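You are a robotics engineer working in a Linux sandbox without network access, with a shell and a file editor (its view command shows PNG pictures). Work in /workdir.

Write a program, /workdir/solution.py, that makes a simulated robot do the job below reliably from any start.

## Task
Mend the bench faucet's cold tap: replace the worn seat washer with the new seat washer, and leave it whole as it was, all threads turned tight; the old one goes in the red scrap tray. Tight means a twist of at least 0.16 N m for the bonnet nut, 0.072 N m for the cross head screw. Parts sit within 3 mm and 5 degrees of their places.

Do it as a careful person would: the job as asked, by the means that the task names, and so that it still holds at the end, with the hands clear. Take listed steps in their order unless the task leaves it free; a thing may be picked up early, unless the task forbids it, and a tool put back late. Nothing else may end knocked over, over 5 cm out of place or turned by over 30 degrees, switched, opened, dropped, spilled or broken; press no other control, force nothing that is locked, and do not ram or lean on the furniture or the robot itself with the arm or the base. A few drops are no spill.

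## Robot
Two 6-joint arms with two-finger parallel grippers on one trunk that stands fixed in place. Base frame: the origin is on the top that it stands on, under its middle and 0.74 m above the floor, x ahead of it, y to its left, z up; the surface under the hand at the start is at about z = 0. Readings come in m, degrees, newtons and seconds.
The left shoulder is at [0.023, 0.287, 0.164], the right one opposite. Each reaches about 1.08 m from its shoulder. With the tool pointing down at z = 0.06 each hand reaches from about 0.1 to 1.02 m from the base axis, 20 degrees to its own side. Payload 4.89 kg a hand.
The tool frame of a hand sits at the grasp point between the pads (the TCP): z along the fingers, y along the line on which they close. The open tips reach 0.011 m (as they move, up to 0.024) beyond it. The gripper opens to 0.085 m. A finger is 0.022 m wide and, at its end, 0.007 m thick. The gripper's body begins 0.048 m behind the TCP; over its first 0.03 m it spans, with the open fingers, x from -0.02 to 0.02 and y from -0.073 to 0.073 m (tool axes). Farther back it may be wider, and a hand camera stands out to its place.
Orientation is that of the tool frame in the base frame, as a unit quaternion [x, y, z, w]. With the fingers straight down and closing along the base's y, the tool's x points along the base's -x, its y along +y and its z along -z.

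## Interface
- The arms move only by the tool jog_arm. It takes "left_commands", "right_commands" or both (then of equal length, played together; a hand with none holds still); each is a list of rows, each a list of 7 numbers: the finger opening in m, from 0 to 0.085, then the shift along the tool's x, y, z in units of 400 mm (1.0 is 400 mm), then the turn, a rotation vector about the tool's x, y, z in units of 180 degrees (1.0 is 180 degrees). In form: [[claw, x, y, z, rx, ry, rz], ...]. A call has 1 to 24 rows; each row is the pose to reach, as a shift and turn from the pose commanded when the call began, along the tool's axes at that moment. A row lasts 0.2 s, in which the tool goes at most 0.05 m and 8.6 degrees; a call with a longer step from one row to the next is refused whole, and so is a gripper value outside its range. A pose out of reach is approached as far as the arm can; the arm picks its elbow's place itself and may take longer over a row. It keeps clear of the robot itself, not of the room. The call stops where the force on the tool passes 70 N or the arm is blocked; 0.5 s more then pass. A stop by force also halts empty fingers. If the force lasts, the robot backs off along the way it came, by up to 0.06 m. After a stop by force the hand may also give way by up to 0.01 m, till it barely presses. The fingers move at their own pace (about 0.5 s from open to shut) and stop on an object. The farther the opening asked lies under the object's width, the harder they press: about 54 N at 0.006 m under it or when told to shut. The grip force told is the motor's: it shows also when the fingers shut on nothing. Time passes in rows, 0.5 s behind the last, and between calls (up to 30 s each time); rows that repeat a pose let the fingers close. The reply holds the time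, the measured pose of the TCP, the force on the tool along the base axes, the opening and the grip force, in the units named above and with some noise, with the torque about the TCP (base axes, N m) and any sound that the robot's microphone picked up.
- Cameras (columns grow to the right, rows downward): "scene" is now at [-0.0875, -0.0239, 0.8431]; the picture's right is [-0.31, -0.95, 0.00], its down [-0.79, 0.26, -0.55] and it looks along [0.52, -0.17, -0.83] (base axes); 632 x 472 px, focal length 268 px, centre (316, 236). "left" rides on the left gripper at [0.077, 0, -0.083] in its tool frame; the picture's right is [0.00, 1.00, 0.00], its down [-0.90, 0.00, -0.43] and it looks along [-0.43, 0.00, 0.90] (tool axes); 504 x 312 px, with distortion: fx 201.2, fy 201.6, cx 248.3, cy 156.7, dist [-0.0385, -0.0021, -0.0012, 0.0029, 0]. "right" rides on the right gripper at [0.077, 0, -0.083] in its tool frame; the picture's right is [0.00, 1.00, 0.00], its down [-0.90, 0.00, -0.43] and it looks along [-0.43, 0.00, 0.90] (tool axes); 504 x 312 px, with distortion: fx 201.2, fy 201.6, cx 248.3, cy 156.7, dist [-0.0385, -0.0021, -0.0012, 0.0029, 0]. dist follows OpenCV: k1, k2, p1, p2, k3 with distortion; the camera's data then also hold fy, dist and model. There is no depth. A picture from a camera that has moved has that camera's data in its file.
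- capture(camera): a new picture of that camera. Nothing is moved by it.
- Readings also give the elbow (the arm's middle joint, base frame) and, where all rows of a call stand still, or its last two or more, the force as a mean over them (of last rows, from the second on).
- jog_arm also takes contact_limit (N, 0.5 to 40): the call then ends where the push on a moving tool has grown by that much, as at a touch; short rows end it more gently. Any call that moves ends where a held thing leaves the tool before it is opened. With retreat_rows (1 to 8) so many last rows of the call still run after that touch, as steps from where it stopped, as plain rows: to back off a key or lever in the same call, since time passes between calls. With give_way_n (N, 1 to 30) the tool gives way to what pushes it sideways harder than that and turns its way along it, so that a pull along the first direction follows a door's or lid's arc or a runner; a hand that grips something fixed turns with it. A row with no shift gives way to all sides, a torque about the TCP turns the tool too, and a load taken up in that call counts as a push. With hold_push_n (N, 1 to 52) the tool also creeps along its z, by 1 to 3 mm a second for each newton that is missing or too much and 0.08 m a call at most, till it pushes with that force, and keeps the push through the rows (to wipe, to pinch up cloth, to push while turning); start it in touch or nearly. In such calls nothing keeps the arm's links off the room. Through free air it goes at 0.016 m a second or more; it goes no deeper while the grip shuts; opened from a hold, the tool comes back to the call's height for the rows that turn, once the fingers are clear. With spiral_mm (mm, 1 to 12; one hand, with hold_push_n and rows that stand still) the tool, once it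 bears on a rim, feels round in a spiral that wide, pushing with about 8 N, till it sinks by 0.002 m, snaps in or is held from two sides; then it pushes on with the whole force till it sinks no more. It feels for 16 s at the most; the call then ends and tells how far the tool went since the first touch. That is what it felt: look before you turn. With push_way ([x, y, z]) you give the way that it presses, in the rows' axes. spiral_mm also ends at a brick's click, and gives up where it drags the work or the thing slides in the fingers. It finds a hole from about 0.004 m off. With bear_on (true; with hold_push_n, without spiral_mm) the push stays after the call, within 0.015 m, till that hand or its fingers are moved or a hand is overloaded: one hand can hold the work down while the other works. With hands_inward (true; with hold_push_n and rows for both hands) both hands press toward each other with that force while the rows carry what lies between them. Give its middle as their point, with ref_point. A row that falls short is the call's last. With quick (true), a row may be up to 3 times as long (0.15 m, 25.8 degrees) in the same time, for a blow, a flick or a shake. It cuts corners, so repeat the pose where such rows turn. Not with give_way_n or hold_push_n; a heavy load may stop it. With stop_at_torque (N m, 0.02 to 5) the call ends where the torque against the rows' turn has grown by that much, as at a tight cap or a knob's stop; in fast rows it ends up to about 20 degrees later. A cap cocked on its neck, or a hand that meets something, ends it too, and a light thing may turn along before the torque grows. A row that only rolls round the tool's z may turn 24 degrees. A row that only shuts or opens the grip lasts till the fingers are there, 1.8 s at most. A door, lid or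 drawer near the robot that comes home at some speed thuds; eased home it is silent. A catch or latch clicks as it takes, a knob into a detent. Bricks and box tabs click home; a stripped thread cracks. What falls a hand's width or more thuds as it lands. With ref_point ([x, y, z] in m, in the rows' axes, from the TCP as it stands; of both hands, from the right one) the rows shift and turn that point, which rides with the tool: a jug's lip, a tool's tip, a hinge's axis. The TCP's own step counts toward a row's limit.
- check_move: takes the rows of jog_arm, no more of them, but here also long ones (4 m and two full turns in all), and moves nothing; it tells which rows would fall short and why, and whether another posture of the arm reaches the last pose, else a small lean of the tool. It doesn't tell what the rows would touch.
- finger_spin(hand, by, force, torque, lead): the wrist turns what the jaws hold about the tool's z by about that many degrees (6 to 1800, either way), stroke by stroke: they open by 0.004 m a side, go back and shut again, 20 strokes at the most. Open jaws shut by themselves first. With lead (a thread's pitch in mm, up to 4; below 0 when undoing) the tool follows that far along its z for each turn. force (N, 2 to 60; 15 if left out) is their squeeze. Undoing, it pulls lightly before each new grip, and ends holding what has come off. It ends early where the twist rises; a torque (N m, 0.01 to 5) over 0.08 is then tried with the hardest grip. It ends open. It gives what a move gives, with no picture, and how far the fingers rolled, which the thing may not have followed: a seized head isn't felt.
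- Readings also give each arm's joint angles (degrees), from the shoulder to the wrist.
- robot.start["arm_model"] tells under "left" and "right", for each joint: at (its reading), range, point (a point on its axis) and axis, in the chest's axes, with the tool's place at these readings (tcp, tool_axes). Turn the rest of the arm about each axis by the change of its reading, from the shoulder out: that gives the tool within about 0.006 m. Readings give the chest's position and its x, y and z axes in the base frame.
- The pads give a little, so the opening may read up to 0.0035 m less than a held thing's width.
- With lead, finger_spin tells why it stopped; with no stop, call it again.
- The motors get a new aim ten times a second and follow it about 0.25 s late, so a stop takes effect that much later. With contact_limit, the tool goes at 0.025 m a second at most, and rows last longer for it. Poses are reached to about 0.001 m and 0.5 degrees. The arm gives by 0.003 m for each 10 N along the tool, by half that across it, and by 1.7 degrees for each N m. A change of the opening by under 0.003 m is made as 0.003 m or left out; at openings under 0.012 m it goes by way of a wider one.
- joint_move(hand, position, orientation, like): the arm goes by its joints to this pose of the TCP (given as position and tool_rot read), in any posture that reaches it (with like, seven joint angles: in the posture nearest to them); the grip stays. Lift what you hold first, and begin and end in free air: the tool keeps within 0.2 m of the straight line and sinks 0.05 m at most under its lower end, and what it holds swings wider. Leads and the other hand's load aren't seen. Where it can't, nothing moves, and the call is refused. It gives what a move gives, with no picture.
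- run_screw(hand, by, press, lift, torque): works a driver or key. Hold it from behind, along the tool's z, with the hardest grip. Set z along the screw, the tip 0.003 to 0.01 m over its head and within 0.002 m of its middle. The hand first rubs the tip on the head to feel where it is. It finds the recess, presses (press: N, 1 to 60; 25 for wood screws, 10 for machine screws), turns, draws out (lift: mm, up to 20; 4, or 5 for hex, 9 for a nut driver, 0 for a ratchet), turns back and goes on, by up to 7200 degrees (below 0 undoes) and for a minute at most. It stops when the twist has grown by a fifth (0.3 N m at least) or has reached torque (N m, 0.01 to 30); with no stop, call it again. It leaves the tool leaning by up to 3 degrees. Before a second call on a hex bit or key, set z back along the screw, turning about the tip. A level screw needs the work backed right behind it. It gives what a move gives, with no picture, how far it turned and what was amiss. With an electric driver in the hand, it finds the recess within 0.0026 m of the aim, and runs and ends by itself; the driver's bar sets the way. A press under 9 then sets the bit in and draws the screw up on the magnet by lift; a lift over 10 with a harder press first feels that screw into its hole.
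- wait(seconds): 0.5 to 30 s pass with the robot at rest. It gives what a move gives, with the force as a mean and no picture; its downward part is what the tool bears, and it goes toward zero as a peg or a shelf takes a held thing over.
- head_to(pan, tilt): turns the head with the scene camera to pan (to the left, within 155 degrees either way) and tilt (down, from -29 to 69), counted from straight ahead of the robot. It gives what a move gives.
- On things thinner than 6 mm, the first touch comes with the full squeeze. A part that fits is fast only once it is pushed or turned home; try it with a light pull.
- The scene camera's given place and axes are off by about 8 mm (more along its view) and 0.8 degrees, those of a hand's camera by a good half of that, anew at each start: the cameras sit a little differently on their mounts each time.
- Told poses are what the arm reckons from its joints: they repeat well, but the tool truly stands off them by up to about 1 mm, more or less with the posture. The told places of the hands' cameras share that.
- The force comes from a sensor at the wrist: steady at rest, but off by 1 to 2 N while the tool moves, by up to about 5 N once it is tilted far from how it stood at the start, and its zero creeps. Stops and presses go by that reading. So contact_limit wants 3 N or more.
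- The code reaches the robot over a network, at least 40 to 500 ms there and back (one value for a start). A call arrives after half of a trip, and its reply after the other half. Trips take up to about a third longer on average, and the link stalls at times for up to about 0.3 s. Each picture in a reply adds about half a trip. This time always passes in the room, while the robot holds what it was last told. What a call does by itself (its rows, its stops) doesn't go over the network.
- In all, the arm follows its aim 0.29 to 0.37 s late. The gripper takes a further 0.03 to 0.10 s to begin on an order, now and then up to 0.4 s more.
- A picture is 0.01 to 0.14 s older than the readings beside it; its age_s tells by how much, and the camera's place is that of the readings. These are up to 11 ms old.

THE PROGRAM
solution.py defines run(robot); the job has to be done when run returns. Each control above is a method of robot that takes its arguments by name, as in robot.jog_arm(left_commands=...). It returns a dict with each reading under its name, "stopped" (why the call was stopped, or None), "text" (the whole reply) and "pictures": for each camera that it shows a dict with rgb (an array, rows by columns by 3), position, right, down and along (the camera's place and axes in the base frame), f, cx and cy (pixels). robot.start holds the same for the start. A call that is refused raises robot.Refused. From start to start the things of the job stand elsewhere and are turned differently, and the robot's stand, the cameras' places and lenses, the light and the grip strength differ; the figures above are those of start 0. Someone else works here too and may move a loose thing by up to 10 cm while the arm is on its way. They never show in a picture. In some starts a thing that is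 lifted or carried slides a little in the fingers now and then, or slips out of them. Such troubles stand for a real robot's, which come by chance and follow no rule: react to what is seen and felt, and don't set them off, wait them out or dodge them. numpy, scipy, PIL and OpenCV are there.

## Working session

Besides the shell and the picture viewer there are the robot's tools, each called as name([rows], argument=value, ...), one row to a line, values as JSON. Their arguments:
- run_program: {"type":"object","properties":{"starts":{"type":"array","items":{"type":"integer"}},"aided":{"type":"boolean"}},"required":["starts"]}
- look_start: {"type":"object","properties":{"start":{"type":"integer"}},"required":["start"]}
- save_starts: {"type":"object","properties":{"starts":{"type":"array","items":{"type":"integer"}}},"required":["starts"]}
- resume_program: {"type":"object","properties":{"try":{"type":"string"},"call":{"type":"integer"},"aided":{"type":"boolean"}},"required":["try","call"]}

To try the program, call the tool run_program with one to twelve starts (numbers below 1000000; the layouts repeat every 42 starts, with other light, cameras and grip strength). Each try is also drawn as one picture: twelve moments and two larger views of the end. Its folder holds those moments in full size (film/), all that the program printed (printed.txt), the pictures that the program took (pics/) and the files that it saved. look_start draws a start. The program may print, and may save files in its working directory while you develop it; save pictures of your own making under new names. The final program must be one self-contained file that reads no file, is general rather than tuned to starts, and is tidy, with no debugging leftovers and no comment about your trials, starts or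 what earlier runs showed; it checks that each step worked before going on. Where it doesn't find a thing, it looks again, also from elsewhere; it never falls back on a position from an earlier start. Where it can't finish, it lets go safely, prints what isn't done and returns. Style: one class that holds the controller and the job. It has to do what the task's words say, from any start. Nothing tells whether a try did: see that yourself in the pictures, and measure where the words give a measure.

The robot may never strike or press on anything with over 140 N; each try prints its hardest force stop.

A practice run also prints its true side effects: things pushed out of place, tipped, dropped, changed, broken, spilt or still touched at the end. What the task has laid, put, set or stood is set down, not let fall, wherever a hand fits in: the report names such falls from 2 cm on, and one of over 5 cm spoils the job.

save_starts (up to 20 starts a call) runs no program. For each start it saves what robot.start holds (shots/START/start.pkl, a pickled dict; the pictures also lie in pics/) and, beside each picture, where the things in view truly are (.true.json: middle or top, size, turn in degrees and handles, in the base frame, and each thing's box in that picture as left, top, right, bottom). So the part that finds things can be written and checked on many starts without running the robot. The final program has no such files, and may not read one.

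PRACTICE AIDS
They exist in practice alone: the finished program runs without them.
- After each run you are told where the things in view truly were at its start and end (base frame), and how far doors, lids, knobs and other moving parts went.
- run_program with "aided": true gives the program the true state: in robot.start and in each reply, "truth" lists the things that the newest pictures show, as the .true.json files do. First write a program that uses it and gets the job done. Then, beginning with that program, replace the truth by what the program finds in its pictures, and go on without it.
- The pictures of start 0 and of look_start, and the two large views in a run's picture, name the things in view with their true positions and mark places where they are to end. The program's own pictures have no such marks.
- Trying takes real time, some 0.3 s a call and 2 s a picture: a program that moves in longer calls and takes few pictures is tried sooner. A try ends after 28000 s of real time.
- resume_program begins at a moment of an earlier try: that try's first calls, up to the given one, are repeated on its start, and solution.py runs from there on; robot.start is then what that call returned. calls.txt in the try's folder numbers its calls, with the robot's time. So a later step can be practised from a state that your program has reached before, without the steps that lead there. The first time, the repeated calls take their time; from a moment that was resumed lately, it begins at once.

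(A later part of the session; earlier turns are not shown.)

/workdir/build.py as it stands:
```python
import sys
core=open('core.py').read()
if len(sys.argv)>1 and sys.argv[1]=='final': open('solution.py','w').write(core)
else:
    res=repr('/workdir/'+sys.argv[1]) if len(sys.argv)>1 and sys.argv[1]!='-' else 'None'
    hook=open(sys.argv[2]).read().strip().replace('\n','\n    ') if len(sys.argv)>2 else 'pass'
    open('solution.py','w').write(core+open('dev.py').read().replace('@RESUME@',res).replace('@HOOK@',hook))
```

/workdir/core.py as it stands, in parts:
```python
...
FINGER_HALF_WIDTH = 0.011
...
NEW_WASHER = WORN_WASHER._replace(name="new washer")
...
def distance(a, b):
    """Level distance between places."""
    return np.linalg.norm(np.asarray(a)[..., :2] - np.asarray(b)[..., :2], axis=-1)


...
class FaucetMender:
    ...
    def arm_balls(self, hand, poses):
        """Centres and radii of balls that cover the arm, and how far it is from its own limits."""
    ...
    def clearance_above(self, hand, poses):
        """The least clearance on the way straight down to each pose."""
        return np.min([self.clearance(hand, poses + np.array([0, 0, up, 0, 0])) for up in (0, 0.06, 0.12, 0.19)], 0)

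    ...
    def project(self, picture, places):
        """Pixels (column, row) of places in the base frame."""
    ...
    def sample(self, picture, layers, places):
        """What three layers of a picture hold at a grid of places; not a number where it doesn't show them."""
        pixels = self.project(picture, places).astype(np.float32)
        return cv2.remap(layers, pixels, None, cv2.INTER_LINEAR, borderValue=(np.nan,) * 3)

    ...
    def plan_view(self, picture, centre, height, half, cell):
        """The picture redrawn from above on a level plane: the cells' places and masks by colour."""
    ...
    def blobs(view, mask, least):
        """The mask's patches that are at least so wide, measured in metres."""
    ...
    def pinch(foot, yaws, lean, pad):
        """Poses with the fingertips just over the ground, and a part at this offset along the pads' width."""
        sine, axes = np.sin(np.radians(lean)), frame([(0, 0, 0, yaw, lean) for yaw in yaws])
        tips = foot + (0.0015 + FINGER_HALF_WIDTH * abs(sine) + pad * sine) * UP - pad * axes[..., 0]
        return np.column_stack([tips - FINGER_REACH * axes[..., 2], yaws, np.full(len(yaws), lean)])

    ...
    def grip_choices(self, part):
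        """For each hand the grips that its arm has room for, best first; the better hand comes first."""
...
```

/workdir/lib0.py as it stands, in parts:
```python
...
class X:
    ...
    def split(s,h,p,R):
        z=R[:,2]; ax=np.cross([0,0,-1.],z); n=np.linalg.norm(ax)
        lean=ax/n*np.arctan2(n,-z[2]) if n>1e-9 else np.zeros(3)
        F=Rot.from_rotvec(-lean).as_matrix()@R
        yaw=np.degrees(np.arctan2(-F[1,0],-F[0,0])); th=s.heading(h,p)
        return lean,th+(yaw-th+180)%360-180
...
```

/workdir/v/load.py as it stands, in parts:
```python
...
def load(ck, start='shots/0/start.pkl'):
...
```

View /workdir/runs/073_start105/film.png

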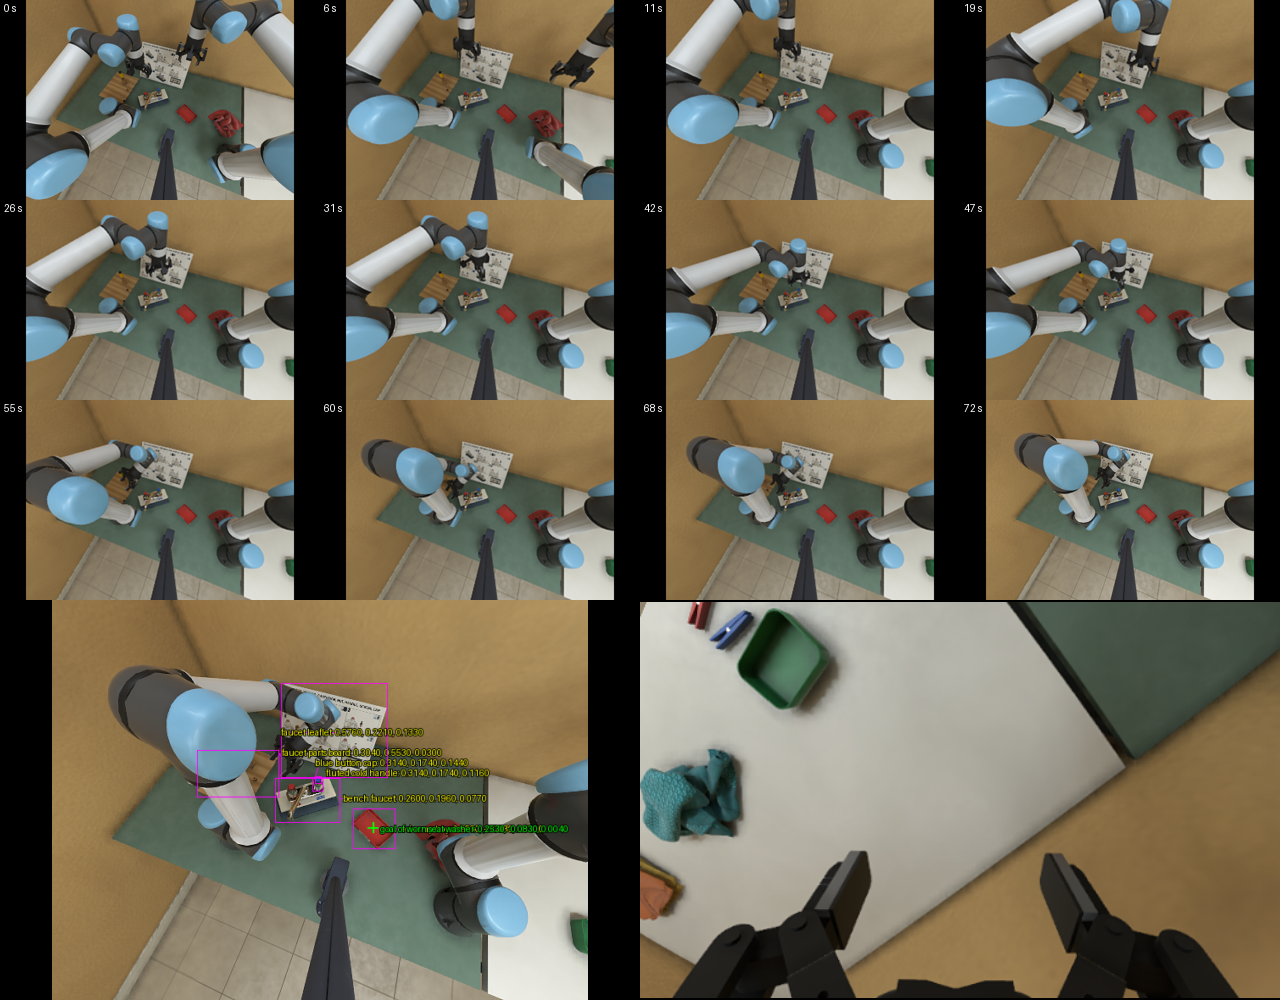

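```bash
cd /workdir && cat dev.py && cat v/load.py
```

```text
# ======================================================================= dev harness
import pickle, os, traceback, time as _time
RESUME = @RESUME@


class Spy:
    """Logs every call and what the truth shows."""
    def __init__(s, robot):
        s.robot, s.start, s.Refused = robot, robot.start, robot.Refused
        s.n, s.job, s.true, s.inhand = 0, None, {}, None
        s.log = open("x_log.txt", "w")
        s.watch(robot.start)
    def say(s, *a):
        print(*a); print(*a, file=s.log, flush=True)
    def watch(s, reply):
        j = s.job
        for o in reply.get("truth") or []:
            if "centre" not in o: continue
            c = np.array(o["centre"]); old = s.true.get(o["name"]); s.true[o["name"]] = o
            if j is None or f"{j.hand}_position" not in reply and old is None: continue
            r = reply if f"{j.hand}_position" in reply else j.readings
            R = Rotation.from_quat(r[f"{j.hand}_tool_rot"]).as_matrix()
            rel = R.T @ (c - r[f"{j.hand}_position"])
            near = np.hypot(*rel[:2]) < 0.016 and 0 < rel[2] < 0.115
            if old is not None and not near and (np.linalg.norm(c - old["centre"]) > (0.0015 if o["name"] == "bench faucet" else 0.0035) or abs(o.get("tilt", 0) - old.get("tilt", 0)) > 10):
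                if o["name"] in ("bench faucet", "faucet parts board", "red scrap tray", "red shop towel", "faucet leaflet") or np.linalg.norm(c - old["centre"]) > 0.008:
                    print("   ~moved", s.n, o["name"], old["centre"], "->", o["centre"], "yaw", old.get("yaw"), o.get("yaw"), "tilt", o.get("tilt"), file=s.log, flush=True)
            if near and j.held and j.held.name.split()[-1] in o["name"].split() and (j.held.name[:3] in o["name"] or "washer" not in o["name"]):
                now = (o["name"], rel, o.get("tilt"))
                if s.inhand is None or s.inhand[0] != now[0] or np.linalg.norm(s.inhand[1] - rel) > 0.0019 or abs(s.inhand[2] - now[2]) > 2:
                    print("   ~held", s.n, o["name"], (rel * 1000).round(1), "tilt", o.get("tilt"), "(SLID)" if s.inhand and s.inhand[0] == now[0] else "", file=s.log, flush=True)
                    s.inhand = now
        if j is not None and not j.held: s.inhand = None
    def __getattr__(s, name):
        f = getattr(s.robot, name)
        def call(**k):
            reply = f(**k); s.n += 1
            j = s.job; h = j.hand
            who = "<".join(x.name for x in traceback.extract_stack()[:-1][::-1] if x.name not in ("jog", "follow", "work", "do_step", "g", "pull", "slip_jog", "run", "<module>") and not x.name.startswith(("_run", "run_", "<")))
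            if name == "check_move":
                if "short" in reply["text"]: print("%3d check: short %s | %s" % (s.n, who[:60], " ".join(l for l in reply["text"].split("\n") if "short" in l)[:260]), file=s.log, flush=True)
                return reply
            if f"{h}_position" in reply:
                old = j.readings; j.readings = reply; p = j.measured_pose(); j.readings = old
                print("%3d %6.1f %s %7.1f %7.1f %6.1f %6.1f %5.1f F %5.1f %5.1f %5.1f Tz %5.2f g %4.1f %2.0fN %s %s %s" % (s.n, reply["time_s"], h[0], *(p[:3] * 1000), *p[3:], *reply[h + "_force"], reply[h + "_torque"][2], reply[h + "_finger_gap"] * 1000, reply[h + "_gripper_force"], who[:60], reply.get("heard") or "", "STOP" if reply["stopped"] else ""), file=s.log, flush=True)
                st = reply["stopped"] or ""
                if st and "changed by as much" not in st and "torque" not in st: s.say("   !!", s.n, st[:200])
                if "out of reach" in reply["text"]: s.say("   !!", s.n, [l for l in reply["text"].split("\n") if "out of reach" in l][0][:200])
            else:
                print("%3d %s %s" % (s.n, name, who[:60]), file=s.log, flush=True)
            s.watch(reply)
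            return reply
        return call


def run(robot):
    np.set_printoptions(suppress=True, precision=4, linewidth=150)
    spy = Spy(robot)
    job = FaucetMender(spy)
    if RESUME:
        saved = pickle.load(open(RESUME, "rb")); spy.n = saved.pop("n"); spy.true = saved.pop("true")
        parts = {p.name: p for p in globals().values() if isinstance(p, Part)}
        saved["loose"] = {n: Place(v[0]) for n, v in saved["loose"].items()}
        saved["dropped"] = [parts[n] for n in saved.get("dropped", [])]
        for k in ("parked", "fitted_yaw", "loose"): saved[k] = {parts[n]: v for n, v in saved[k].items()}
        for k in ("tray",): saved[k] = saved[k] and Blob(*saved[k])
        saved["held"] = parts.get(saved["held"]); saved["todo"] = job.todo[-saved["todo"]:]
        for ps in saved.get("first_pictures", {}).values():
            for p in ps: p["layers"] = p["layers"].astype(np.float32); p["loose"] = {parts[n]: Place(v) for n, v in p["loose"].items()}
        job.__dict__.update(saved); job.resync()
        if job.mat is None:
            grid = plane((0.42, 0.05), 0, (0.35, 0.9), 0.01).reshape(-1, 3); job.mat = grid[cKDTree(job.off_mat).query(grid)[0] > 0.035][::2]
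    spy.job = job

    class Todo(list):
        def pop(t, i):
            done = list.pop(t, i)
            T = lambda n: np.array(spy.true[n]["centre"]) if n in spy.true else np.full(3, np.nan)
            note = ""
            if done[1] in ("survey", "find_axis", "take_off_nut", "refit_nut"):
                note = "worker %s tap-true %s" % (job.worker, ((job.tap - T("fluted cold handle" if done[1] in ("survey", "find_axis") else "cold stem cartridge"))[:2] * 1000).round(1))
            if done[1] in ("take_off_handle", "tighten_screw"): note = "tip %s" % (job.tip * 1000).round(1)
            print("== call %d t %.0f done: %s %s" % (spy.n, job.readings["time_s"], done[0], note), file=spy.log, flush=True)
            d = {k: v for k, v in job.__dict__.items() if k not in ("robot", "readings", "lookout_shifts") and not callable(v)}
            for k in ("parked", "fitted_yaw"): d[k] = {p.name: v for p, v in d[k].items()}
            d["tray"] = tuple(d["tray"]); d["loose"] = {p.name: tuple(v) for p, v in d["loose"].items()}
            d["dropped"] = [p.name for p in d["dropped"]]
            d["first_pictures"] = d["first_pictures"] and {h: [{k: v.astype(np.float16) if k == "layers" else {a.name: b.foot for a, b in v.items()} if k == "loose" else v for k, v in p.items() if k != "rgb"} for p in ps] for h, ps in d["first_pictures"].items()}
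            d.update(held=job.held and job.held.name, todo=len(t), n=spy.n, true=spy.true)
            pickle.dump(d, open("x_ck%d.pkl" % spy.n, "wb"))
    job.todo = Todo(job.todo)
    def note(name, show):
        f = getattr(job, name)
        def g(*a, **k):
            r = f(*a, **k); print("   ~" + name, show(r, *a), file=spy.log, flush=True); return r
        setattr(job, name, g)
    def seen(r, part, *a):
        t = [o for n, o in spy.true.items() if part.name.split()[-1] in n.split() and (part.name[:3] in n or "washer" not in n)]
        return "%s %s true %s tilt %s yaw %s" % (part.name, r and "%s angle %.0f n=%d err %.1f" % (r.foot, r.angle or 0, len(r.edge), 1000 * distance(r.foot, t[0]["centre"]) if t else -1), t and t[0]["centre"], t and t[0].get("tilt"), t and t[0].get("yaw"))
    note("find_part", seen); note("find_change", seen); note("find_screw", lambda r, near: seen(r, SCREW))
    note("watch_driver", lambda r: "%s tip %s" % (r, (job.tip * 1000).round(1))); note("screw_stroke", lambda r, *a: "%s tip %s level %.1f" % (r, (job.tip * 1000).round(1), 1000 * job.screw_level))
    note("press_on", lambda r, part: "%s %.1f" % (part.name, 1000 * r))
    plain_pull = job.pull_free
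    def pull():
        if job.held in (CAP, CARTRIDGE, WORN_WASHER):
            z0, pose, last = job.height(), job.pose.copy(), 0
            for f in range(6, 28, 3):
                job.follow(np.r_[pose[:2], z0 + f * GIVE, pose[3:]], step=0.001)
                now = -job.reading("force")[2]
                if now < 0.4 * f: break
                last = now
            print("   ~pull", job.held.name, "held at %.0f" % last, file=spy.log, flush=True)
        return plain_pull()
    job.pull_free = pull
    @HOOK@
    job.work()
import sys, pickle, types; sys.path.insert(0,'.')
import numpy as np, core
from core import *
np.set_printoptions(suppress=True, precision=3, linewidth=170)
def load(ck, start='shots/0/start.pkl'):
    import glob
    st=pickle.load(open(start if glob.glob(start) else glob.glob('shots/*/start.pkl')[0],'rb'))
    job=FaucetMender(types.SimpleNamespace(start=st))
    saved=pickle.load(open(ck,'rb')); saved.pop('n'); true=saved.pop('true')
    parts={p.name:p for p in vars(core).values() if isinstance(p,Part)}
    saved["loose"]={n:Place(v[0]) for n,v in saved["loose"].items()}
    for k in ("parked","fitted_yaw","loose"): saved[k]={parts[n]:v for n,v in saved[k].items()}
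    saved['tray']=Blob(*saved['tray']); saved['held']=None; saved.pop('todo'); saved['dropped']=[]
    job.__dict__.update(saved); job.true=true
    job.reaches=lambda c: True
    return job
import json, cv2
from PIL import Image
def pic(job, path):
    d=json.load(open(path+'.json')); d['rgb']=np.array(Image.open(path+'.png').convert('RGB'))
    d.setdefault('f',d.get('fx'))
    for k in ('position','right','down','along'): d[k]=np.array(d[k])
    hand=path.split('_')[-1]; job.hand=hand
    job.robot.capture=lambda camera:{'pictures':{hand:d}}
    return job.snap()
```

```bash
cd /workdir && cat > v/h.py <<'EOF'
del job.todo[2:]
plain_plan = job.plan_grip
def plan(part):
    print("   ~plan", job.loose[part].foot, job.pose, [(h, len(p), p[0]) for h, p in job.grip_choices(part)], file=spy.log, flush=True)
    pickle.dump({"loose": tuple(job.loose[part]), "pose": job.pose, "aim": job.aim}, open("x_plan%d.pkl" % spy.n, "wb"))
    return plain_plan(part)
job.plan_grip = plan
EOF
python build.py - v/h.py
```

```text
(no output)
```

run_program(starts=[105], aided=true)

```text
start 105: the program ran to its end; ended at 51 s after 45 calls; force stops 0; side effects: none; picture: runs/074_start105/film.png
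truly, at the start (base frame, m): bench faucet middle [0.26, 0.196, 0.077], turned -52.0 degrees; new seat washer middle [0.188, 0.442, 0.015], turned 172.0 degrees; fluted cold handle middle [0.314, 0.174, 0.116], turned -52.0 degrees; blue button cap middle [0.314, 0.174, 0.144], turned -52.0 degrees; scrap top [0.253, -0.083, 0.004], turned -120.0 degrees; short cross screwdriver middle [0.363, 0.529, 0.086], turned -94.0 degrees; faucet leaflet middle [0.576, 0.221, 0.133], turned -91.0 degrees; faucet parts board middle [0.304, 0.553, 0.03], turned -94.0 degrees; red scrap tray middle [0.253, -0.083, 0.011], turned -120.0 degrees
truly, at the end (base frame, m): bench faucet middle [0.26, 0.196, 0.077], turned -52.0 degrees; new seat washer middle [0.188, 0.442, 0.015], turned 172.0 degrees; fluted cold handle middle [0.314, 0.174, 0.116], turned -52.0 degrees; blue button cap middle [0.314, 0.174, 0.144], turned -52.0 degrees; scrap top [0.253, -0.083, 0.004], turned -120.0 degrees; faucet leaflet middle [0.576, 0.221, 0.133], turned -91.0 degrees; red scrap tray middle [0.253, -0.083, 0.011], turned -120.0 degrees; short cross screwdriver middle [0.363, 0.529, 0.086], turned -94.0 degrees; faucet parts board middle [0.304, 0.553, 0.03], turned -94.0 degrees
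Stopped: no hand can reach the new washer. Not done: lay the new washer ready.
```

```bash
cd /workdir && cut -c1-330 runs/074_start105/x_log.txt | tail -62; ls runs/074_start105
```

```text
  1    2.6 r   339.7  -250.1  400.3   -0.0  12.2 F  -0.3   0.9  -0.6 Tz  0.02 g 85.1  0N move<survey  
  2    4.3 l   339.8   250.5  399.7    0.0  12.0 F  -0.7   0.7  -0.1 Tz  0.01 g 85.1  0N move<survey  
  3 capture snap<survey
  4    5.8 r   339.8  -249.6  399.3   -0.1  12.1 F  -0.3   0.9   0.1 Tz  0.03 g 85.1  0N move<travel<hand_over<survey  
  5    9.3 r   401.5  -719.8  400.7  -44.9  -0.3 F  -0.1   1.0   0.2 Tz -0.02 g 85.1  0N move<hand_over<survey  
  6   10.5 l   340.5   249.5  399.6    0.0  11.9 F  -0.8   0.8  -0.1 Tz  0.00 g 85.1  0N move<hand_over<survey  
  7 capture snap<survey
 10   13.5 l   299.6    49.8  399.9   -0.0  11.9 F  -0.3   0.7  -0.3 Tz  0.02 g 85.1  0N move<travel<look_out<search<survey  
 11 capture snap<look_out<search<survey
   ~find_part new washer [0.1872 0.4398 0.009 ] angle 0 n=0 err 2.3 true [0.188, 0.442, 0.015] tilt 0 yaw 172.0
== call 11 t 14 done: survey the bench worker right tap-true [-1.5 -2. ]
   ~plan [0.1872 0.4398 0.009 ] [ 0.2999  0.0499  0.4    -0.0036 11.9802] [('left', 3, array([  0.1936,   0.4322,   0.0356, -50.    ,  45.    ]))]
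 13   22.9 l   312.6   171.7  330.0  128.3   0.0 F  -0.2  -0.5   0.0 Tz  0.00 g 85.1  0N move<travel<look_round<sight_caps<calibrate_camera<use<plan_  
 14 capture snap<look_round<sight_caps<calibrate_camera<use<plan_grip<pl
 15   25.2 l   312.6   171.5  330.0   38.2   0.1 F  -0.5  -0.2   0.1 Tz  0.00 g 85.1  0N roll<turn_to<travel<look_round<sight_caps<calibrate_camera<u  
 16   26.4 l   312.6   171.5  330.0   38.2   0.1 F  -0.4  -0.3   0.2 Tz  0.00 g 85.1  0N move<travel<look_round<sight_caps<calibrate_camera<use<plan_  
 17 capture snap<look_round<sight_caps<calibrate_camera<use<plan_grip<pl
 18   28.8 l   312.6   171.5  330.0  -51.8   0.1 F   0.1  -0.3   0.3 Tz -0.01 g 85.1  0N roll<turn_to<travel<look_round<sight_caps<calibrate_camera<u  
 19   30.0 l   312.6   171.5  330.0  -51.8   0.1 F  -0.1  -0.5   0.4 Tz -0.01 g 85.1  0N move<travel<look_round<sight_caps<calibrate_camera<use<plan_  
 20 capture snap<look_round<sight_caps<calibrate_camera<use<plan_grip<pl
 21   32.4 l   312.6   171.4  329.9 -141.8  -0.0 F   0.2  -0.3   0.0 Tz  0.00 g 85.1  0N roll<turn_to<travel<look_round<sight_caps<calibrate_camera<u  
 22   33.6 l   312.6   171.4  329.9 -141.7   0.1 F   0.1  -0.3   0.4 Tz  0.01 g 85.1  0N move<travel<look_round<sight_caps<calibrate_camera<use<plan_  
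 23 capture snap<look_round<sight_caps<calibrate_camera<use<plan_grip<pl
 24   35.5 l   312.8   172.0  230.0 -141.7   0.1 F  -0.1   0.1   0.0 Tz  0.00 g 85.1  0N move<travel<look_round<sight_caps<calibrate_camera<use<plan_  
 25 capture snap<look_round<sight_caps<calibrate_camera<use<plan_grip<pl
 26   37.9 l   312.7   172.0  229.9  -52.0  -0.1 F  -0.3   0.1   0.4 Tz  0.01 g 85.1  0N roll<turn_to<travel<look_round<sight_caps<calibrate_camera<u  
 27   39.1 l   312.7   172.0  229.9  -52.0  -0.1 F  -0.5   0.1   0.3 Tz  0.02 g 85.1  0N move<travel<look_round<sight_caps<calibrate_camera<use<plan_  
 28 capture snap<look_round<sight_caps<calibrate_camera<use<plan_grip<pl
 29   41.5 l   312.7   172.0  229.7   38.1   0.0 F  -0.3   0.0   0.3 Tz  0.00 g 85.1  0N roll<turn_to<travel<look_round<sight_caps<calibrate_camera<u  
 30   42.7 l   312.7   172.0  229.7   38.1   0.0 F   0.2   0.0   0.5 Tz  0.00 g 85.1  0N move<travel<look_round<sight_caps<calibrate_camera<use<plan_  
 31 capture snap<look_round<sight_caps<calibrate_camera<use<plan_grip<pl
 32   45.1 l   312.6   172.0  230.2  128.2  -0.1 F  -0.4  -0.3   0.2 Tz  0.00 g 85.1  0N roll<turn_to<travel<look_round<sight_caps<calibrate_camera<u  
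 33   46.3 l   312.6   172.0  230.2  128.2  -0.1 F  -0.4   0.2   0.6 Tz  0.00 g 85.1  0N move<travel<look_round<sight_caps<calibrate_camera<use<plan_  
 34 capture snap<look_round<sight_caps<calibrate_camera<use<plan_grip<pl
 35 check: short reaches<route<plan_grip<plan<grip_loose<take_loose<lay_ready | left hand would fall short: row 15, 16, 17, 18 (row 15: the arm would meet the robot's body; short by 0.02 m and 0.0 degrees; no clear posture reaches the last pose from here; it does with the tool turned by [-14.0, 16.0, 21.0] degrees about the base
 36 check: short reaches<route<plan_grip<plan<grip_loose<take_loose<lay_ready | left hand would fall short: row 15, 16, 17, 18 (row 15: the arm would meet the robot's body; short by 0.02 m and 0.0 degrees; no clear posture reaches the last pose from here; it does with the tool turned by [-14.0, 16.0, 21.0] degrees about the base
 37 check: short reaches<route<plan_grip<plan<grip_loose<take_loose<lay_ready | left hand would fall short: row 12, 13, 14, 15 (row 12: the arm would meet the robot's body; short by 0.02 m and 0.0 degrees; no clear posture reaches the last pose from here; it does with the tool turned by [-14.0, 16.0, 21.0] degrees about the base
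 38 check: short reaches<route<plan_grip<plan<grip_loose<take_loose<lay_ready | left hand would fall short: row 15, 16, 17, 18 (row 15: the arm would meet the robot's body; short by 0.009 m and 0.0 degrees; another posture of the arm reaches the last pose)
 39 check: short reaches<route<plan_grip<plan<grip_loose<take_loose<lay_ready | left hand would fall short: row 15, 16, 17, 18 (row 15: the arm would meet the robot's body; short by 0.009 m and 0.0 degrees; another posture of the arm reaches the last pose)
 40 check: short reaches<route<plan_grip<plan<grip_loose<take_loose<lay_ready | left hand would fall short: row 12, 13, 14, 15 (row 12: the arm would meet the robot's body; short by 0.009 m and 0.0 degrees; another posture of the arm reaches the last pose)
 41 check: short reaches<route<plan_grip<plan<grip_loose<take_loose<lay_ready | left hand would fall short: row 13 (row 13: the arm would meet the robot's body; short by 0.004 m and 0.0 degrees; another posture of the arm reaches the last pose)
 42 check: short reaches<route<plan_grip<plan<grip_loose<take_loose<lay_ready | left hand would fall short: row 16 (row 16: the arm would meet the robot's body; short by 0.004 m and 0.0 degrees; another posture of the arm reaches the last pose)
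 43 check: short reaches<route<plan_grip<plan<grip_loose<take_loose<lay_ready | left hand would fall short: row 16 (row 16: the arm would meet the robot's body; short by 0.004 m and 0.0 degrees; another posture of the arm reaches the last pose)
 44   49.9 l   312.6   172.0  230.2  128.2  -0.1 F  -0.2  -0.1   0.1 Tz  0.00 g 85.1  0N set_fingers<let_go_safely  
 45   51.1 l   312.6   172.0  230.2  128.2  -0.1 F  -0.3  -0.1   0.4 Tz -0.01 g 85.1  0N feel<let_go_safely  
calls.txt
film
film.png
pics
printed.txt
solution.py
x_ck11.pkl
x_log.txt
x_plan11.pkl
```

```bash
cd /workdir && cat > v/t105.py <<'EOF'
from v.load import *
job=load('runs/074_start105/x_ck11.pkl')
job.hand='left'
print('wall',job.wall,'base',job.base, 'driver', job.driver)
foot=job.loose[NEW_WASHER].foot
yaws=np.arange(-160.,241,10)
print('     ',' '.join('%4d'%y for y in yaws))
for hand in ('left',):
  for what in ('all','own'):
    print(hand,what)
    for lean in (-55,-45,-35,-25,-15,0,15,25,35,45,55,65):
        poses=job.pinch(foot,yaws,lean,-np.sign(lean)*min(FINGER_HALF_WIDTH, 0.005 + 0.00012 * abs(lean)))
        c=job.clearance_above(hand,poses) if what=='all' else np.min([job.arm_balls(hand,poses+np.array([0,0,u,0,0]))[2] for u in (0,.06,.12,.19)],0)
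        print('%4d '%lean,' '.join('%4d'%max(-99,x*1000) for x in c))
EOF
PYTHONPATH=. python v/t105.py; grep -l . runs/*start{21,63}/x_log.txt | tail -4
```

```text
runs/035_start21/x_log.txt
runs/038_start21/x_log.txt
runs/041_start21/x_log.txt
runs/048_start63/x_log.txtTraceback (most recent call last):
  File "/workdir/v/t105.py", line 1, in <module>
    from v.load import *
  File "/workdir/v/load.py", line 2, in <module>
    import numpy as np, core
  File "/workdir/core.py", line 11, in <module>
    import cv2
ModuleNotFoundError: No module named 'cv2'
```

```bash
cd /workdir && echo $PYTHONPATH; sed -i '1s/.*/import sys; sys.path.insert(0,"."); from v.load import */' v/t105.py && python v/t105.py; grep -n "shut_at\|find_part\|short" runs/048_start63/x_log.txt | head -20 | cut -c1-200
```

```text
wall 0.8900000000000016 base {'left': array([0.06 , 0.42 , 0.164]), 'right': array([ 0.06 , -0.42 ,  0.164])} driver [ 0.116 -0.714  0.105]
      -160 -150 -140 -130 -120 -110 -100  -90  -80  -70  -60  -50  -40  -30  -20  -10    0   10   20   30   40   50   60   70   80   90  100  110  120  130  140  150  160  170  180  190  200  210  220  230  240
left all
 -55   -99  -99  -99  -99  -99  -99  -99  -99  -99  -99  -99  -99  -99  -99  -99  -99  -99  -99  -99  -99  -99  -99  -99  -96  -59  -27  -20  -33  -16   -9    0    0   -4  -25  -36  -36  -37  -36  -99  -99  -99
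 -45   -99  -99  -99  -99  -99  -99  -99  -99  -99  -99  -99  -99  -99  -99  -99  -99  -99  -99  -99  -99  -99  -99  -99  -99  -84  -55  -27  -17  -16   -1   11    0  -11  -15  -11  -15  -34  -36  -99  -99  -99
 -35   -99  -99  -99  -99  -99  -99  -99  -99  -99  -99  -99  -99  -99  -99  -99  -99  -99  -99  -99  -99  -99  -99  -99  -80  -86  -70  -49  -29  -13   -4    5   -3   -9  -15  -14  -16  -18  -27  -36  -99  -99
 -25   -99  -99  -99  -99  -99  -99  -99  -99  -99  -99  -99  -99  -99  -99  -99  -85  -99  -99  -99  -99  -99  -99  -99  -99  -54  -64  -57  -45  -32  -20   -9   -2   -8  -10  -14  -14  -18  -14  -19  -63  -99
 -15   -99  -99  -99  -99  -99  -99  -99  -99  -99  -99  -99  -99  -99  -59  -74  -68  -62  -63  -61  -77  -82  -83  -96  -98  -97  -78  -49  -41  -38  -34  -28  -23  -18  -13  -28  -44  -59  -64  -53  -51  -63
   0   -99  -99  -99  -99  -99  -99  -99  -99  -99  -99  -83  -83  -83  -83  -83  -83  -83  -83  -83  -83  -83  -83  -83  -83  -83  -83  -83  -83  -83  -83  -83  -83  -83  -83  -83  -83  -83  -83  -83  -83  -83
  15   -99  -99  -99  -99  -99  -99  -99  -78  -40  -41  -38  -34  -28  -23  -18  -13  -28  -44  -59  -64  -53  -51  -47  -58  -44  -54  -75  -69  -64  -59  -55  -59  -74  -68  -62  -63  -61  -77  -82  -83  -99
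  25   -99  -99  -99  -99  -99  -99  -54  -64  -57  -45  -32  -20   -9   -2   -8  -10  -14  -14  -11  -13  -19  -27  -34  -48  -59  -58  -56  -72  -72  -64  -61  -57  -67  -85  -99  -99  -99  -99  -99  -99  -99
  35   -99  -99  -99  -99  -99  -80  -86  -70  -49  -29  -10    5    5   -3   -9  -15  -14  -14  -18  -27  -36  -37  -34  -36  -47  -62  -62  -64  -75  -68  -55  -58  -59  -82  -99  -99  -99  -99  -99  -99  -99
  45   -99  -99  -99  -99  -99  -99  -84  -55  -27   -3    9   20   11    0  -11  -15  -11  -13  -34  -36  -36  -36  -36  -32  -37  -44  -61  -60  -71  -66  -67  -54  -48  -57  -92  -99  -99  -99  -99  -99  -99
  55   -99  -99  -99  -99  -99  -96  -59  -27  -20  -33  -12    0   10    2   -4  -25  -36  -36  -37  -36  -34  -36  -34  -37  -36  -28  -41  -57  -56  -67  -63  -70  -77  -99  -99  -99  -99  -99  -99  -99  -99
  65   -99  -99  -99  -99  -99  -61  -29  -30  -28  -32  -23  -17   -1    0  -20  -36  -33  -35  -35  -39  -36  -39  -35  -37  -34  -31  -17  -36  -50  -61  -52  -69  -85  -99  -99  -99  -99  -99  -99  -99  -99
left own
 -55   -99  -99  -99  -99  -99  -99  -99  -99  -99  -99  -99  -99  -99  -99  -99  -99  -99  -97  -75  -68  -79  -89  -99  -96  -59  -27    2   28   50   68   80   86   86   86   85   83   80  -25  -99  -99  -99
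 -45   -99  -99  -99  -99  -99  -99  -99  -99  -99  -99  -99  -99  -99  -99  -99  -99  -99  -91  -73  -54  -56  -57  -96  -99  -84  -55  -27   -3   18   37   53   66   71   71   69   67   64   60  -99  -99  -99
 -35   -99  -99  -99  -99  -99  -99  -99  -99  -99  -99  -99  -99  -99  -99  -99  -99  -99  -99  -98  -77  -54  -52  -51  -80  -86  -70  -49  -29  -10    5   20   32   42   49   50   48   45   41  -12  -99  -99
 -25   -99  -99  -99  -99  -99  -99  -99  -99  -99  -99  -99  -99  -99  -99  -99  -85  -99  -99  -97  -81  -63  -45  -40  -56  -54  -64  -57  -45  -32  -20   -9    0    8   15   19   22   21   18   14  -63  -99
 -15   -99  -99  -99  -99  -99  -99  -99  -99  -99  -99  -99  -99  -99  -59  -74  -68  -62  -63  -61  -72  -71  -56  -55  -60  -65  -67  -49  -41  -38  -34  -28  -23  -18  -13  -10   -9  -10  -12  -14  -17  -63
   0   -99  -99  -99  -99  -99  -99  -99  -99  -99  -99  -83  -83  -83  -83  -83  -83  -83  -83  -83  -83  -83  -83  -83  -83  -83  -83  -83  -83  -83  -83  -83  -83  -83  -83  -83  -83  -83  -83  -83  -83  -83
  15   -99  -99  -99  -99  -99  -99  -99  -57  -40  -41  -38  -34  -28  -23  -18  -13  -10   -9  -10  -12  -17  -29  -39  -45  -44  -54  -75  -69  -64  -59  -55  -59  -74  -68  -62  -63  -61  -72  -71  -56  -99
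  25   -99  -99  -99  -99  -99  -47  -54  -64  -57  -45  -32  -20   -9    0    8   15   18   18   18    8   -5  -19  -34  -48  -59  -58  -56  -72  -72  -64  -61  -57  -67  -85  -99  -99  -97  -81  -99  -99  -99
  35   -98  -77  -54  -52  -51  -80  -86  -70  -49  -29  -10    5   20   32   42   42   41   41   39   27   13    0  -15  -31  -47  -62  -62  -64  -75  -68  -41  -37  -59  -82  -99  -99  -99  -99  -99  -99  -99
  45   -73  -54  -56  -57  -96  -99  -84  -55  -27   -3   18   37   53   62   63   65   65   65   60   48   36   22    7   -8  -25  -44  -61  -60  -71  -66  -67  -52  -37  -57  -77  -99  -99  -99  -99  -99  -99
  55   -75  -68  -79  -89  -99  -96  -59  -27    2   28   50   68   78   82   85   86   85   83   80   71   59   46   32   16   -1  -20  -41  -57  -56  -67  -63  -70  -77  -65  -79  -99  -99  -99  -99  -99  -99
  65   -76  -79  -94  -99  -99  -61  -24    7   35   49   63   77   89   95   96   97   96   94   90   85   78   68   56   40   22    3  -16  -36  -50  -61  -52  -69  -85  -79  -75  -99  -99  -99  -99  -99  -99
10:   ~find_part new washer [0.1944 0.4382 0.009 ] angle 0 n=0 err 7.5 true [0.188, 0.442, 0.015] tilt 0 yaw 172.0
31:   ~find_part new washer [0.1889 0.4408 0.009 ] angle 0 n=0 err 1.5 true [0.188, 0.442, 0.015] tilt 0 yaw 172.0
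36:   ~find_part new washer [0.189  0.4409 0.009 ] angle 0 n=0 err 1.5 true [0.188, 0.442, 0.015] tilt 0 yaw 172.0
54:   ~find_part new washer [0.2209 0.0696 0.    ] angle 0 n=0 err 1.0 true [0.22, 0.07, 0.006] tilt 0 yaw 83.0
122:   ~held 128 short cross screwdriver [ 1.3 -0.1 38.7] tilt 1 
276:   ~find_part cartridge [ 0.3822 -0.0448  0.    ] angle 180 n=0 err 2.9 true [0.384, -0.047, 0.009] tilt 103 yaw 106.0
280:   ~find_part cartridge [ 0.3858 -0.0458  0.    ] angle 27 n=0 err 2.2 true [0.384, -0.047, 0.009] tilt 103 yaw 106.0
310:   ~find_part cartridge [ 0.4    -0.0586  0.    ] angle 142 n=0 err 6.6 true [0.394, -0.056, 0.021] tilt 0 yaw 61.0
313:   ~find_part cartridge [ 0.4002 -0.0594  0.    ] angle 153 n=0 err 7.0 true [0.394, -0.056, 0.021] tilt 0 yaw 61.0
359:   ~find_part new washer [0.2207 0.0692 0.    ] angle 0 n=0 err 1.1 true [0.22, 0.07, 0.006] tilt 0 yaw 83.0
390:   ~find_part cartridge [ 0.4066 -0.0624  0.    ] angle 148 n=0 err 7.0 true [0.4, -0.06, 0.021] tilt 0 yaw 62.0
416:   ~find_part bonnet nut [ 0.2001 -0.0064  0.    ] angle 101 n=0 err 3.6 true [0.2, -0.01, 0.013] tilt 0 yaw 67.0
483:   ~find_part handle [0.3923 0.0262 0.    ] angle 135 n=0 err 4.5 true [0.39, 0.03, 0.024] tilt 0 yaw -51.0
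525:   ~held 523 short cross screwdriver [ 1.7  0.  38.8] tilt 2 
530:   ~held 528 short cross screwdriver [ 0.9  0.4 41.8] tilt 2 (SLID)
601:   ~find_part blue cap [0.4008 0.2981 0.    ] angle 135 n=0 err 3.0 true [0.4, 0.301, 0.007] tilt 0 yaw -52.0
```

```bash
cd /workdir && python - <<'EOF'
import sys; sys.path.insert(0,'.')
from v.load import *
job=load('runs/074_start105/x_ck11.pkl')
ims=[]
for n in ('003_right','008_left'):
    p=pic(job,'runs/073_start105/pics/'+n)
    im=p['rgb'].copy()
    view=job.plan_view(p,(0.33,0),0.105,(0.3,0.75),0.0015)
    for b in job.blobs(view,view['yellow'],0.009):
        print(n,b)
        cv2.circle(im,tuple(job.project(p,b.centre).astype(int).tolist()),14,(255,0,255),1)
    ims.append(cv2.resize(im,None,fx=1.5,fy=1.5,interpolation=cv2.INTER_CUBIC))
Image.fromarray(np.hstack(ims)).save('v/o.png')
EOF
```

```text
003_right Blob(centre=array([ 0.116, -0.714,  0.105]), short=0.015, long=0.03, angle=90.0, fill=0.6578947368421053)
008_left Blob(centre=array([0.363, 0.529, 0.105]), short=0.03068499755859375, long=0.047915988922119145, angle=68.96248626708984, fill=0.7656956403916316)
```

View /workdir/v/o.png

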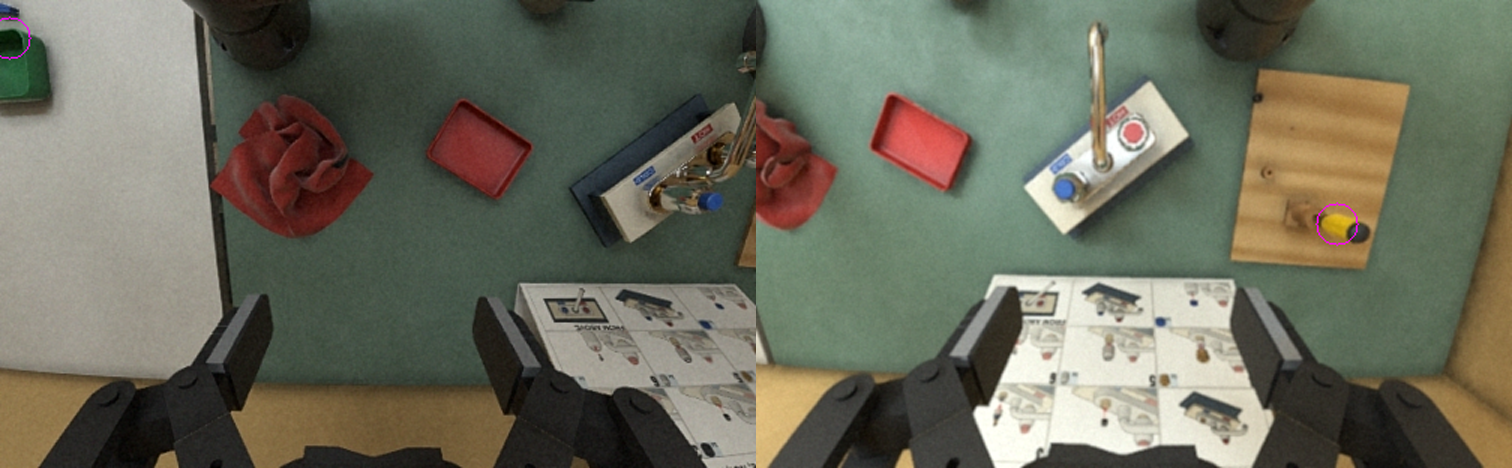

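```bash
cd /workdir && ls runs | wc -l && ls shots | wc -l && cat > v/tdrv.py <<'EOF'
import sys,glob,os,re; sys.path.insert(0,'.')
from v.load import *
truth={}
for s in range(42):
    for f in glob.glob('shots/%d/**/*.true.json'%s,recursive=True):
        t=json.load(open(f)); t=t if isinstance(t,list) else t.get('things',t)
        for o in t:
            if 'centre' in o: truth.setdefault(s,{})[o['name']]=np.array(o['centre'])
print(len(truth), [s for s in range(42) if 'short cross screwdriver' not in truth.get(s,{})])
pickle.dump(truth,open('v/truth.pkl','wb'))
seen=set(); rows=[]
for d in sorted(glob.glob('runs/0*_start*'))[::-1]:
    s=int(d.split('start')[1])
    if s in seen or int(d[5:8])<30: continue
    ps=sorted(glob.glob(d+'/pics/00[3-9]_*.png'))[:2]
    if len(ps)<2 or 'right' not in ps[0] or 'left' not in ps[1]: continue
    seen.add(s); rows.append((s,[p[:-4] for p in ps]))
pickle.dump(rows,open('v/surveys.pkl','wb')); print(len(rows))
job=load('runs/074_start105/x_ck11.pkl')
T=[];F=[]
for s,ps in rows:
    job.tint={}
    t=truth[s%42]
    for n in ps:
        p=pic(job,n)
        view=job.plan_view(p,(0.33,0),0.105,(0.3,0.75),0.0015)
        L=job.sample(p,p['layers'],view['places'])
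        for b in job.blobs(view,view['yellow'],0.009):
            if not(b.short < 0.045 and b.long < 0.13 and distance(b.centre,t['bench faucet'])>0.17): continue
            m=view['yellow']&(distance(view['places'],b.centre)<b.long/2)
            ring=(abs(distance(view['places'],b.centre)-0.05)<0.02)&view['shown']
            row=[s,*b.centre[:2],b.short,b.long,*np.median(L[m],0),view['wood'][ring].mean()]
            (T if distance(b.centre,t['short cross screwdriver'])<0.04 else F).append(row)
T=np.array(T);print(len(T));print(np.percentile(T,[0,2,10,50,90,98,100],axis=0));print(np.array(F))
EOF
python v/tdrv.py
```

```text
289
42
42 []
103
144
[[  0.      0.314   0.121   0.011   0.017   0.304  -1.665  -0.428   0.474]
 [  1.86    0.316   0.126   0.011   0.019   0.36   -1.637  -0.342   0.492]
 [ 11.      0.327   0.137   0.016   0.022   0.372  -1.536  -0.302   0.58 ]
 [ 54.5     0.378   0.23    0.03    0.041   0.409  -1.26   -0.196   0.839]
 [ 99.7     0.421   0.456   0.032   0.077   0.44   -0.89   -0.046   0.95 ]
 [107.14    0.432   0.492   0.033   0.082   0.476  -0.843   0.072   0.977]
 [109.      0.443   0.53    0.034   0.085   0.518  -0.831   0.194   0.981]]
[[105.      0.116  -0.714   0.015   0.03   -0.81   -0.877  -1.461   0.   ]]
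```

```bash
cd /workdir && cat > v/tdrv2.py <<'EOF'
import sys,glob,os,re; sys.path.insert(0,'.')
from v.load import *
truth=pickle.load(open('v/truth.pkl','rb')); rows=pickle.load(open('v/surveys.pkl','rb'))
job=load('runs/074_start105/x_ck11.pkl')
far=[];near=[];F=[]
for s,ps in rows:
    job.tint={}
    t=truth[s%42]; drv=t['short cross screwdriver']
    d=os.path.dirname(ps[0])
    close=[]
    for f in sorted(glob.glob(d+'/*_left.json')+glob.glob(d+'/*_right.json')):
        if 'true' in f: continue
        j=json.load(open(f)); pos=np.array(j['position'])
        if abs(pos[2]-0.303)<0.004 and abs(distance(pos,drv)-0.077)<0.015: close.append(f[:-5])
    for n in ps+close[:4]:
        p=pic(job,n)
        view=job.plan_view(p,(0.33,0),0.105,(0.3,0.75),0.0015) if n in ps else job.plan_view(p,drv,0.105,0.15,0.0005)
        L=job.sample(p,p['layers'],view['places'])
        for b in job.blobs(view,view['yellow'],0.009):
            if not(b.short < 0.045 and b.long < 0.13 and distance(b.centre,t['bench faucet'])>0.17): continue
            m=view['yellow']&(distance(view['places'],b.centre)<b.long/2)
            row=[s,*b.centre[:2],b.short,b.long,*np.percentile(L[m],5,axis=0),view['wood'][distance(view['places'],b.centre)<0.07].mean()]
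            ((far if n in ps else near) if distance(b.centre,drv)<0.04 else F).append(row)
for T in (far,near):
    T=np.array(T);print(len(T));print(np.percentile(T,[0,2,10,50,90,98,100],axis=0))
print(np.array(F))
EOF
python v/tdrv2.py
```

```text
144
[[  0.      0.314   0.121   0.011   0.017   0.276  -2.248  -0.905   0.398]
 [  1.86    0.316   0.126   0.011   0.019   0.318  -2.155  -0.69    0.446]
 [ 11.      0.327   0.137   0.016   0.022   0.34   -2.04   -0.568   0.486]
 [ 54.5     0.378   0.23    0.03    0.041   0.363  -1.735  -0.408   0.78 ]
 [ 99.7     0.421   0.456   0.032   0.077   0.397  -1.052  -0.27    0.906]
 [107.14    0.432   0.492   0.033   0.082   0.412  -0.968  -0.185   0.941]
 [109.      0.443   0.53    0.034   0.085   0.421  -0.948  -0.01    0.945]]
335
[[  0.      0.311   0.114   0.016   0.022   0.266  -1.99   -1.497   0.641]
 [  3.      0.316   0.124   0.02    0.026   0.317  -1.873  -1.245   0.662]
 [ 12.      0.339   0.14    0.022   0.028   0.338  -1.738  -1.096   0.695]
 [ 64.      0.382   0.28    0.026   0.031   0.383  -1.54   -0.601   0.735]
 [100.      0.424   0.474   0.03    0.033   0.437  -1.279  -0.288   0.806]
 [107.32    0.442   0.526   0.032   0.035   0.491  -1.188  -0.143   0.911]
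 [109.      0.449   0.531   0.033   0.037   0.509  -1.147  -0.032   0.931]]
[[105.      0.116  -0.714   0.015   0.03   -0.947  -1.027  -1.628   0.   ]]
```

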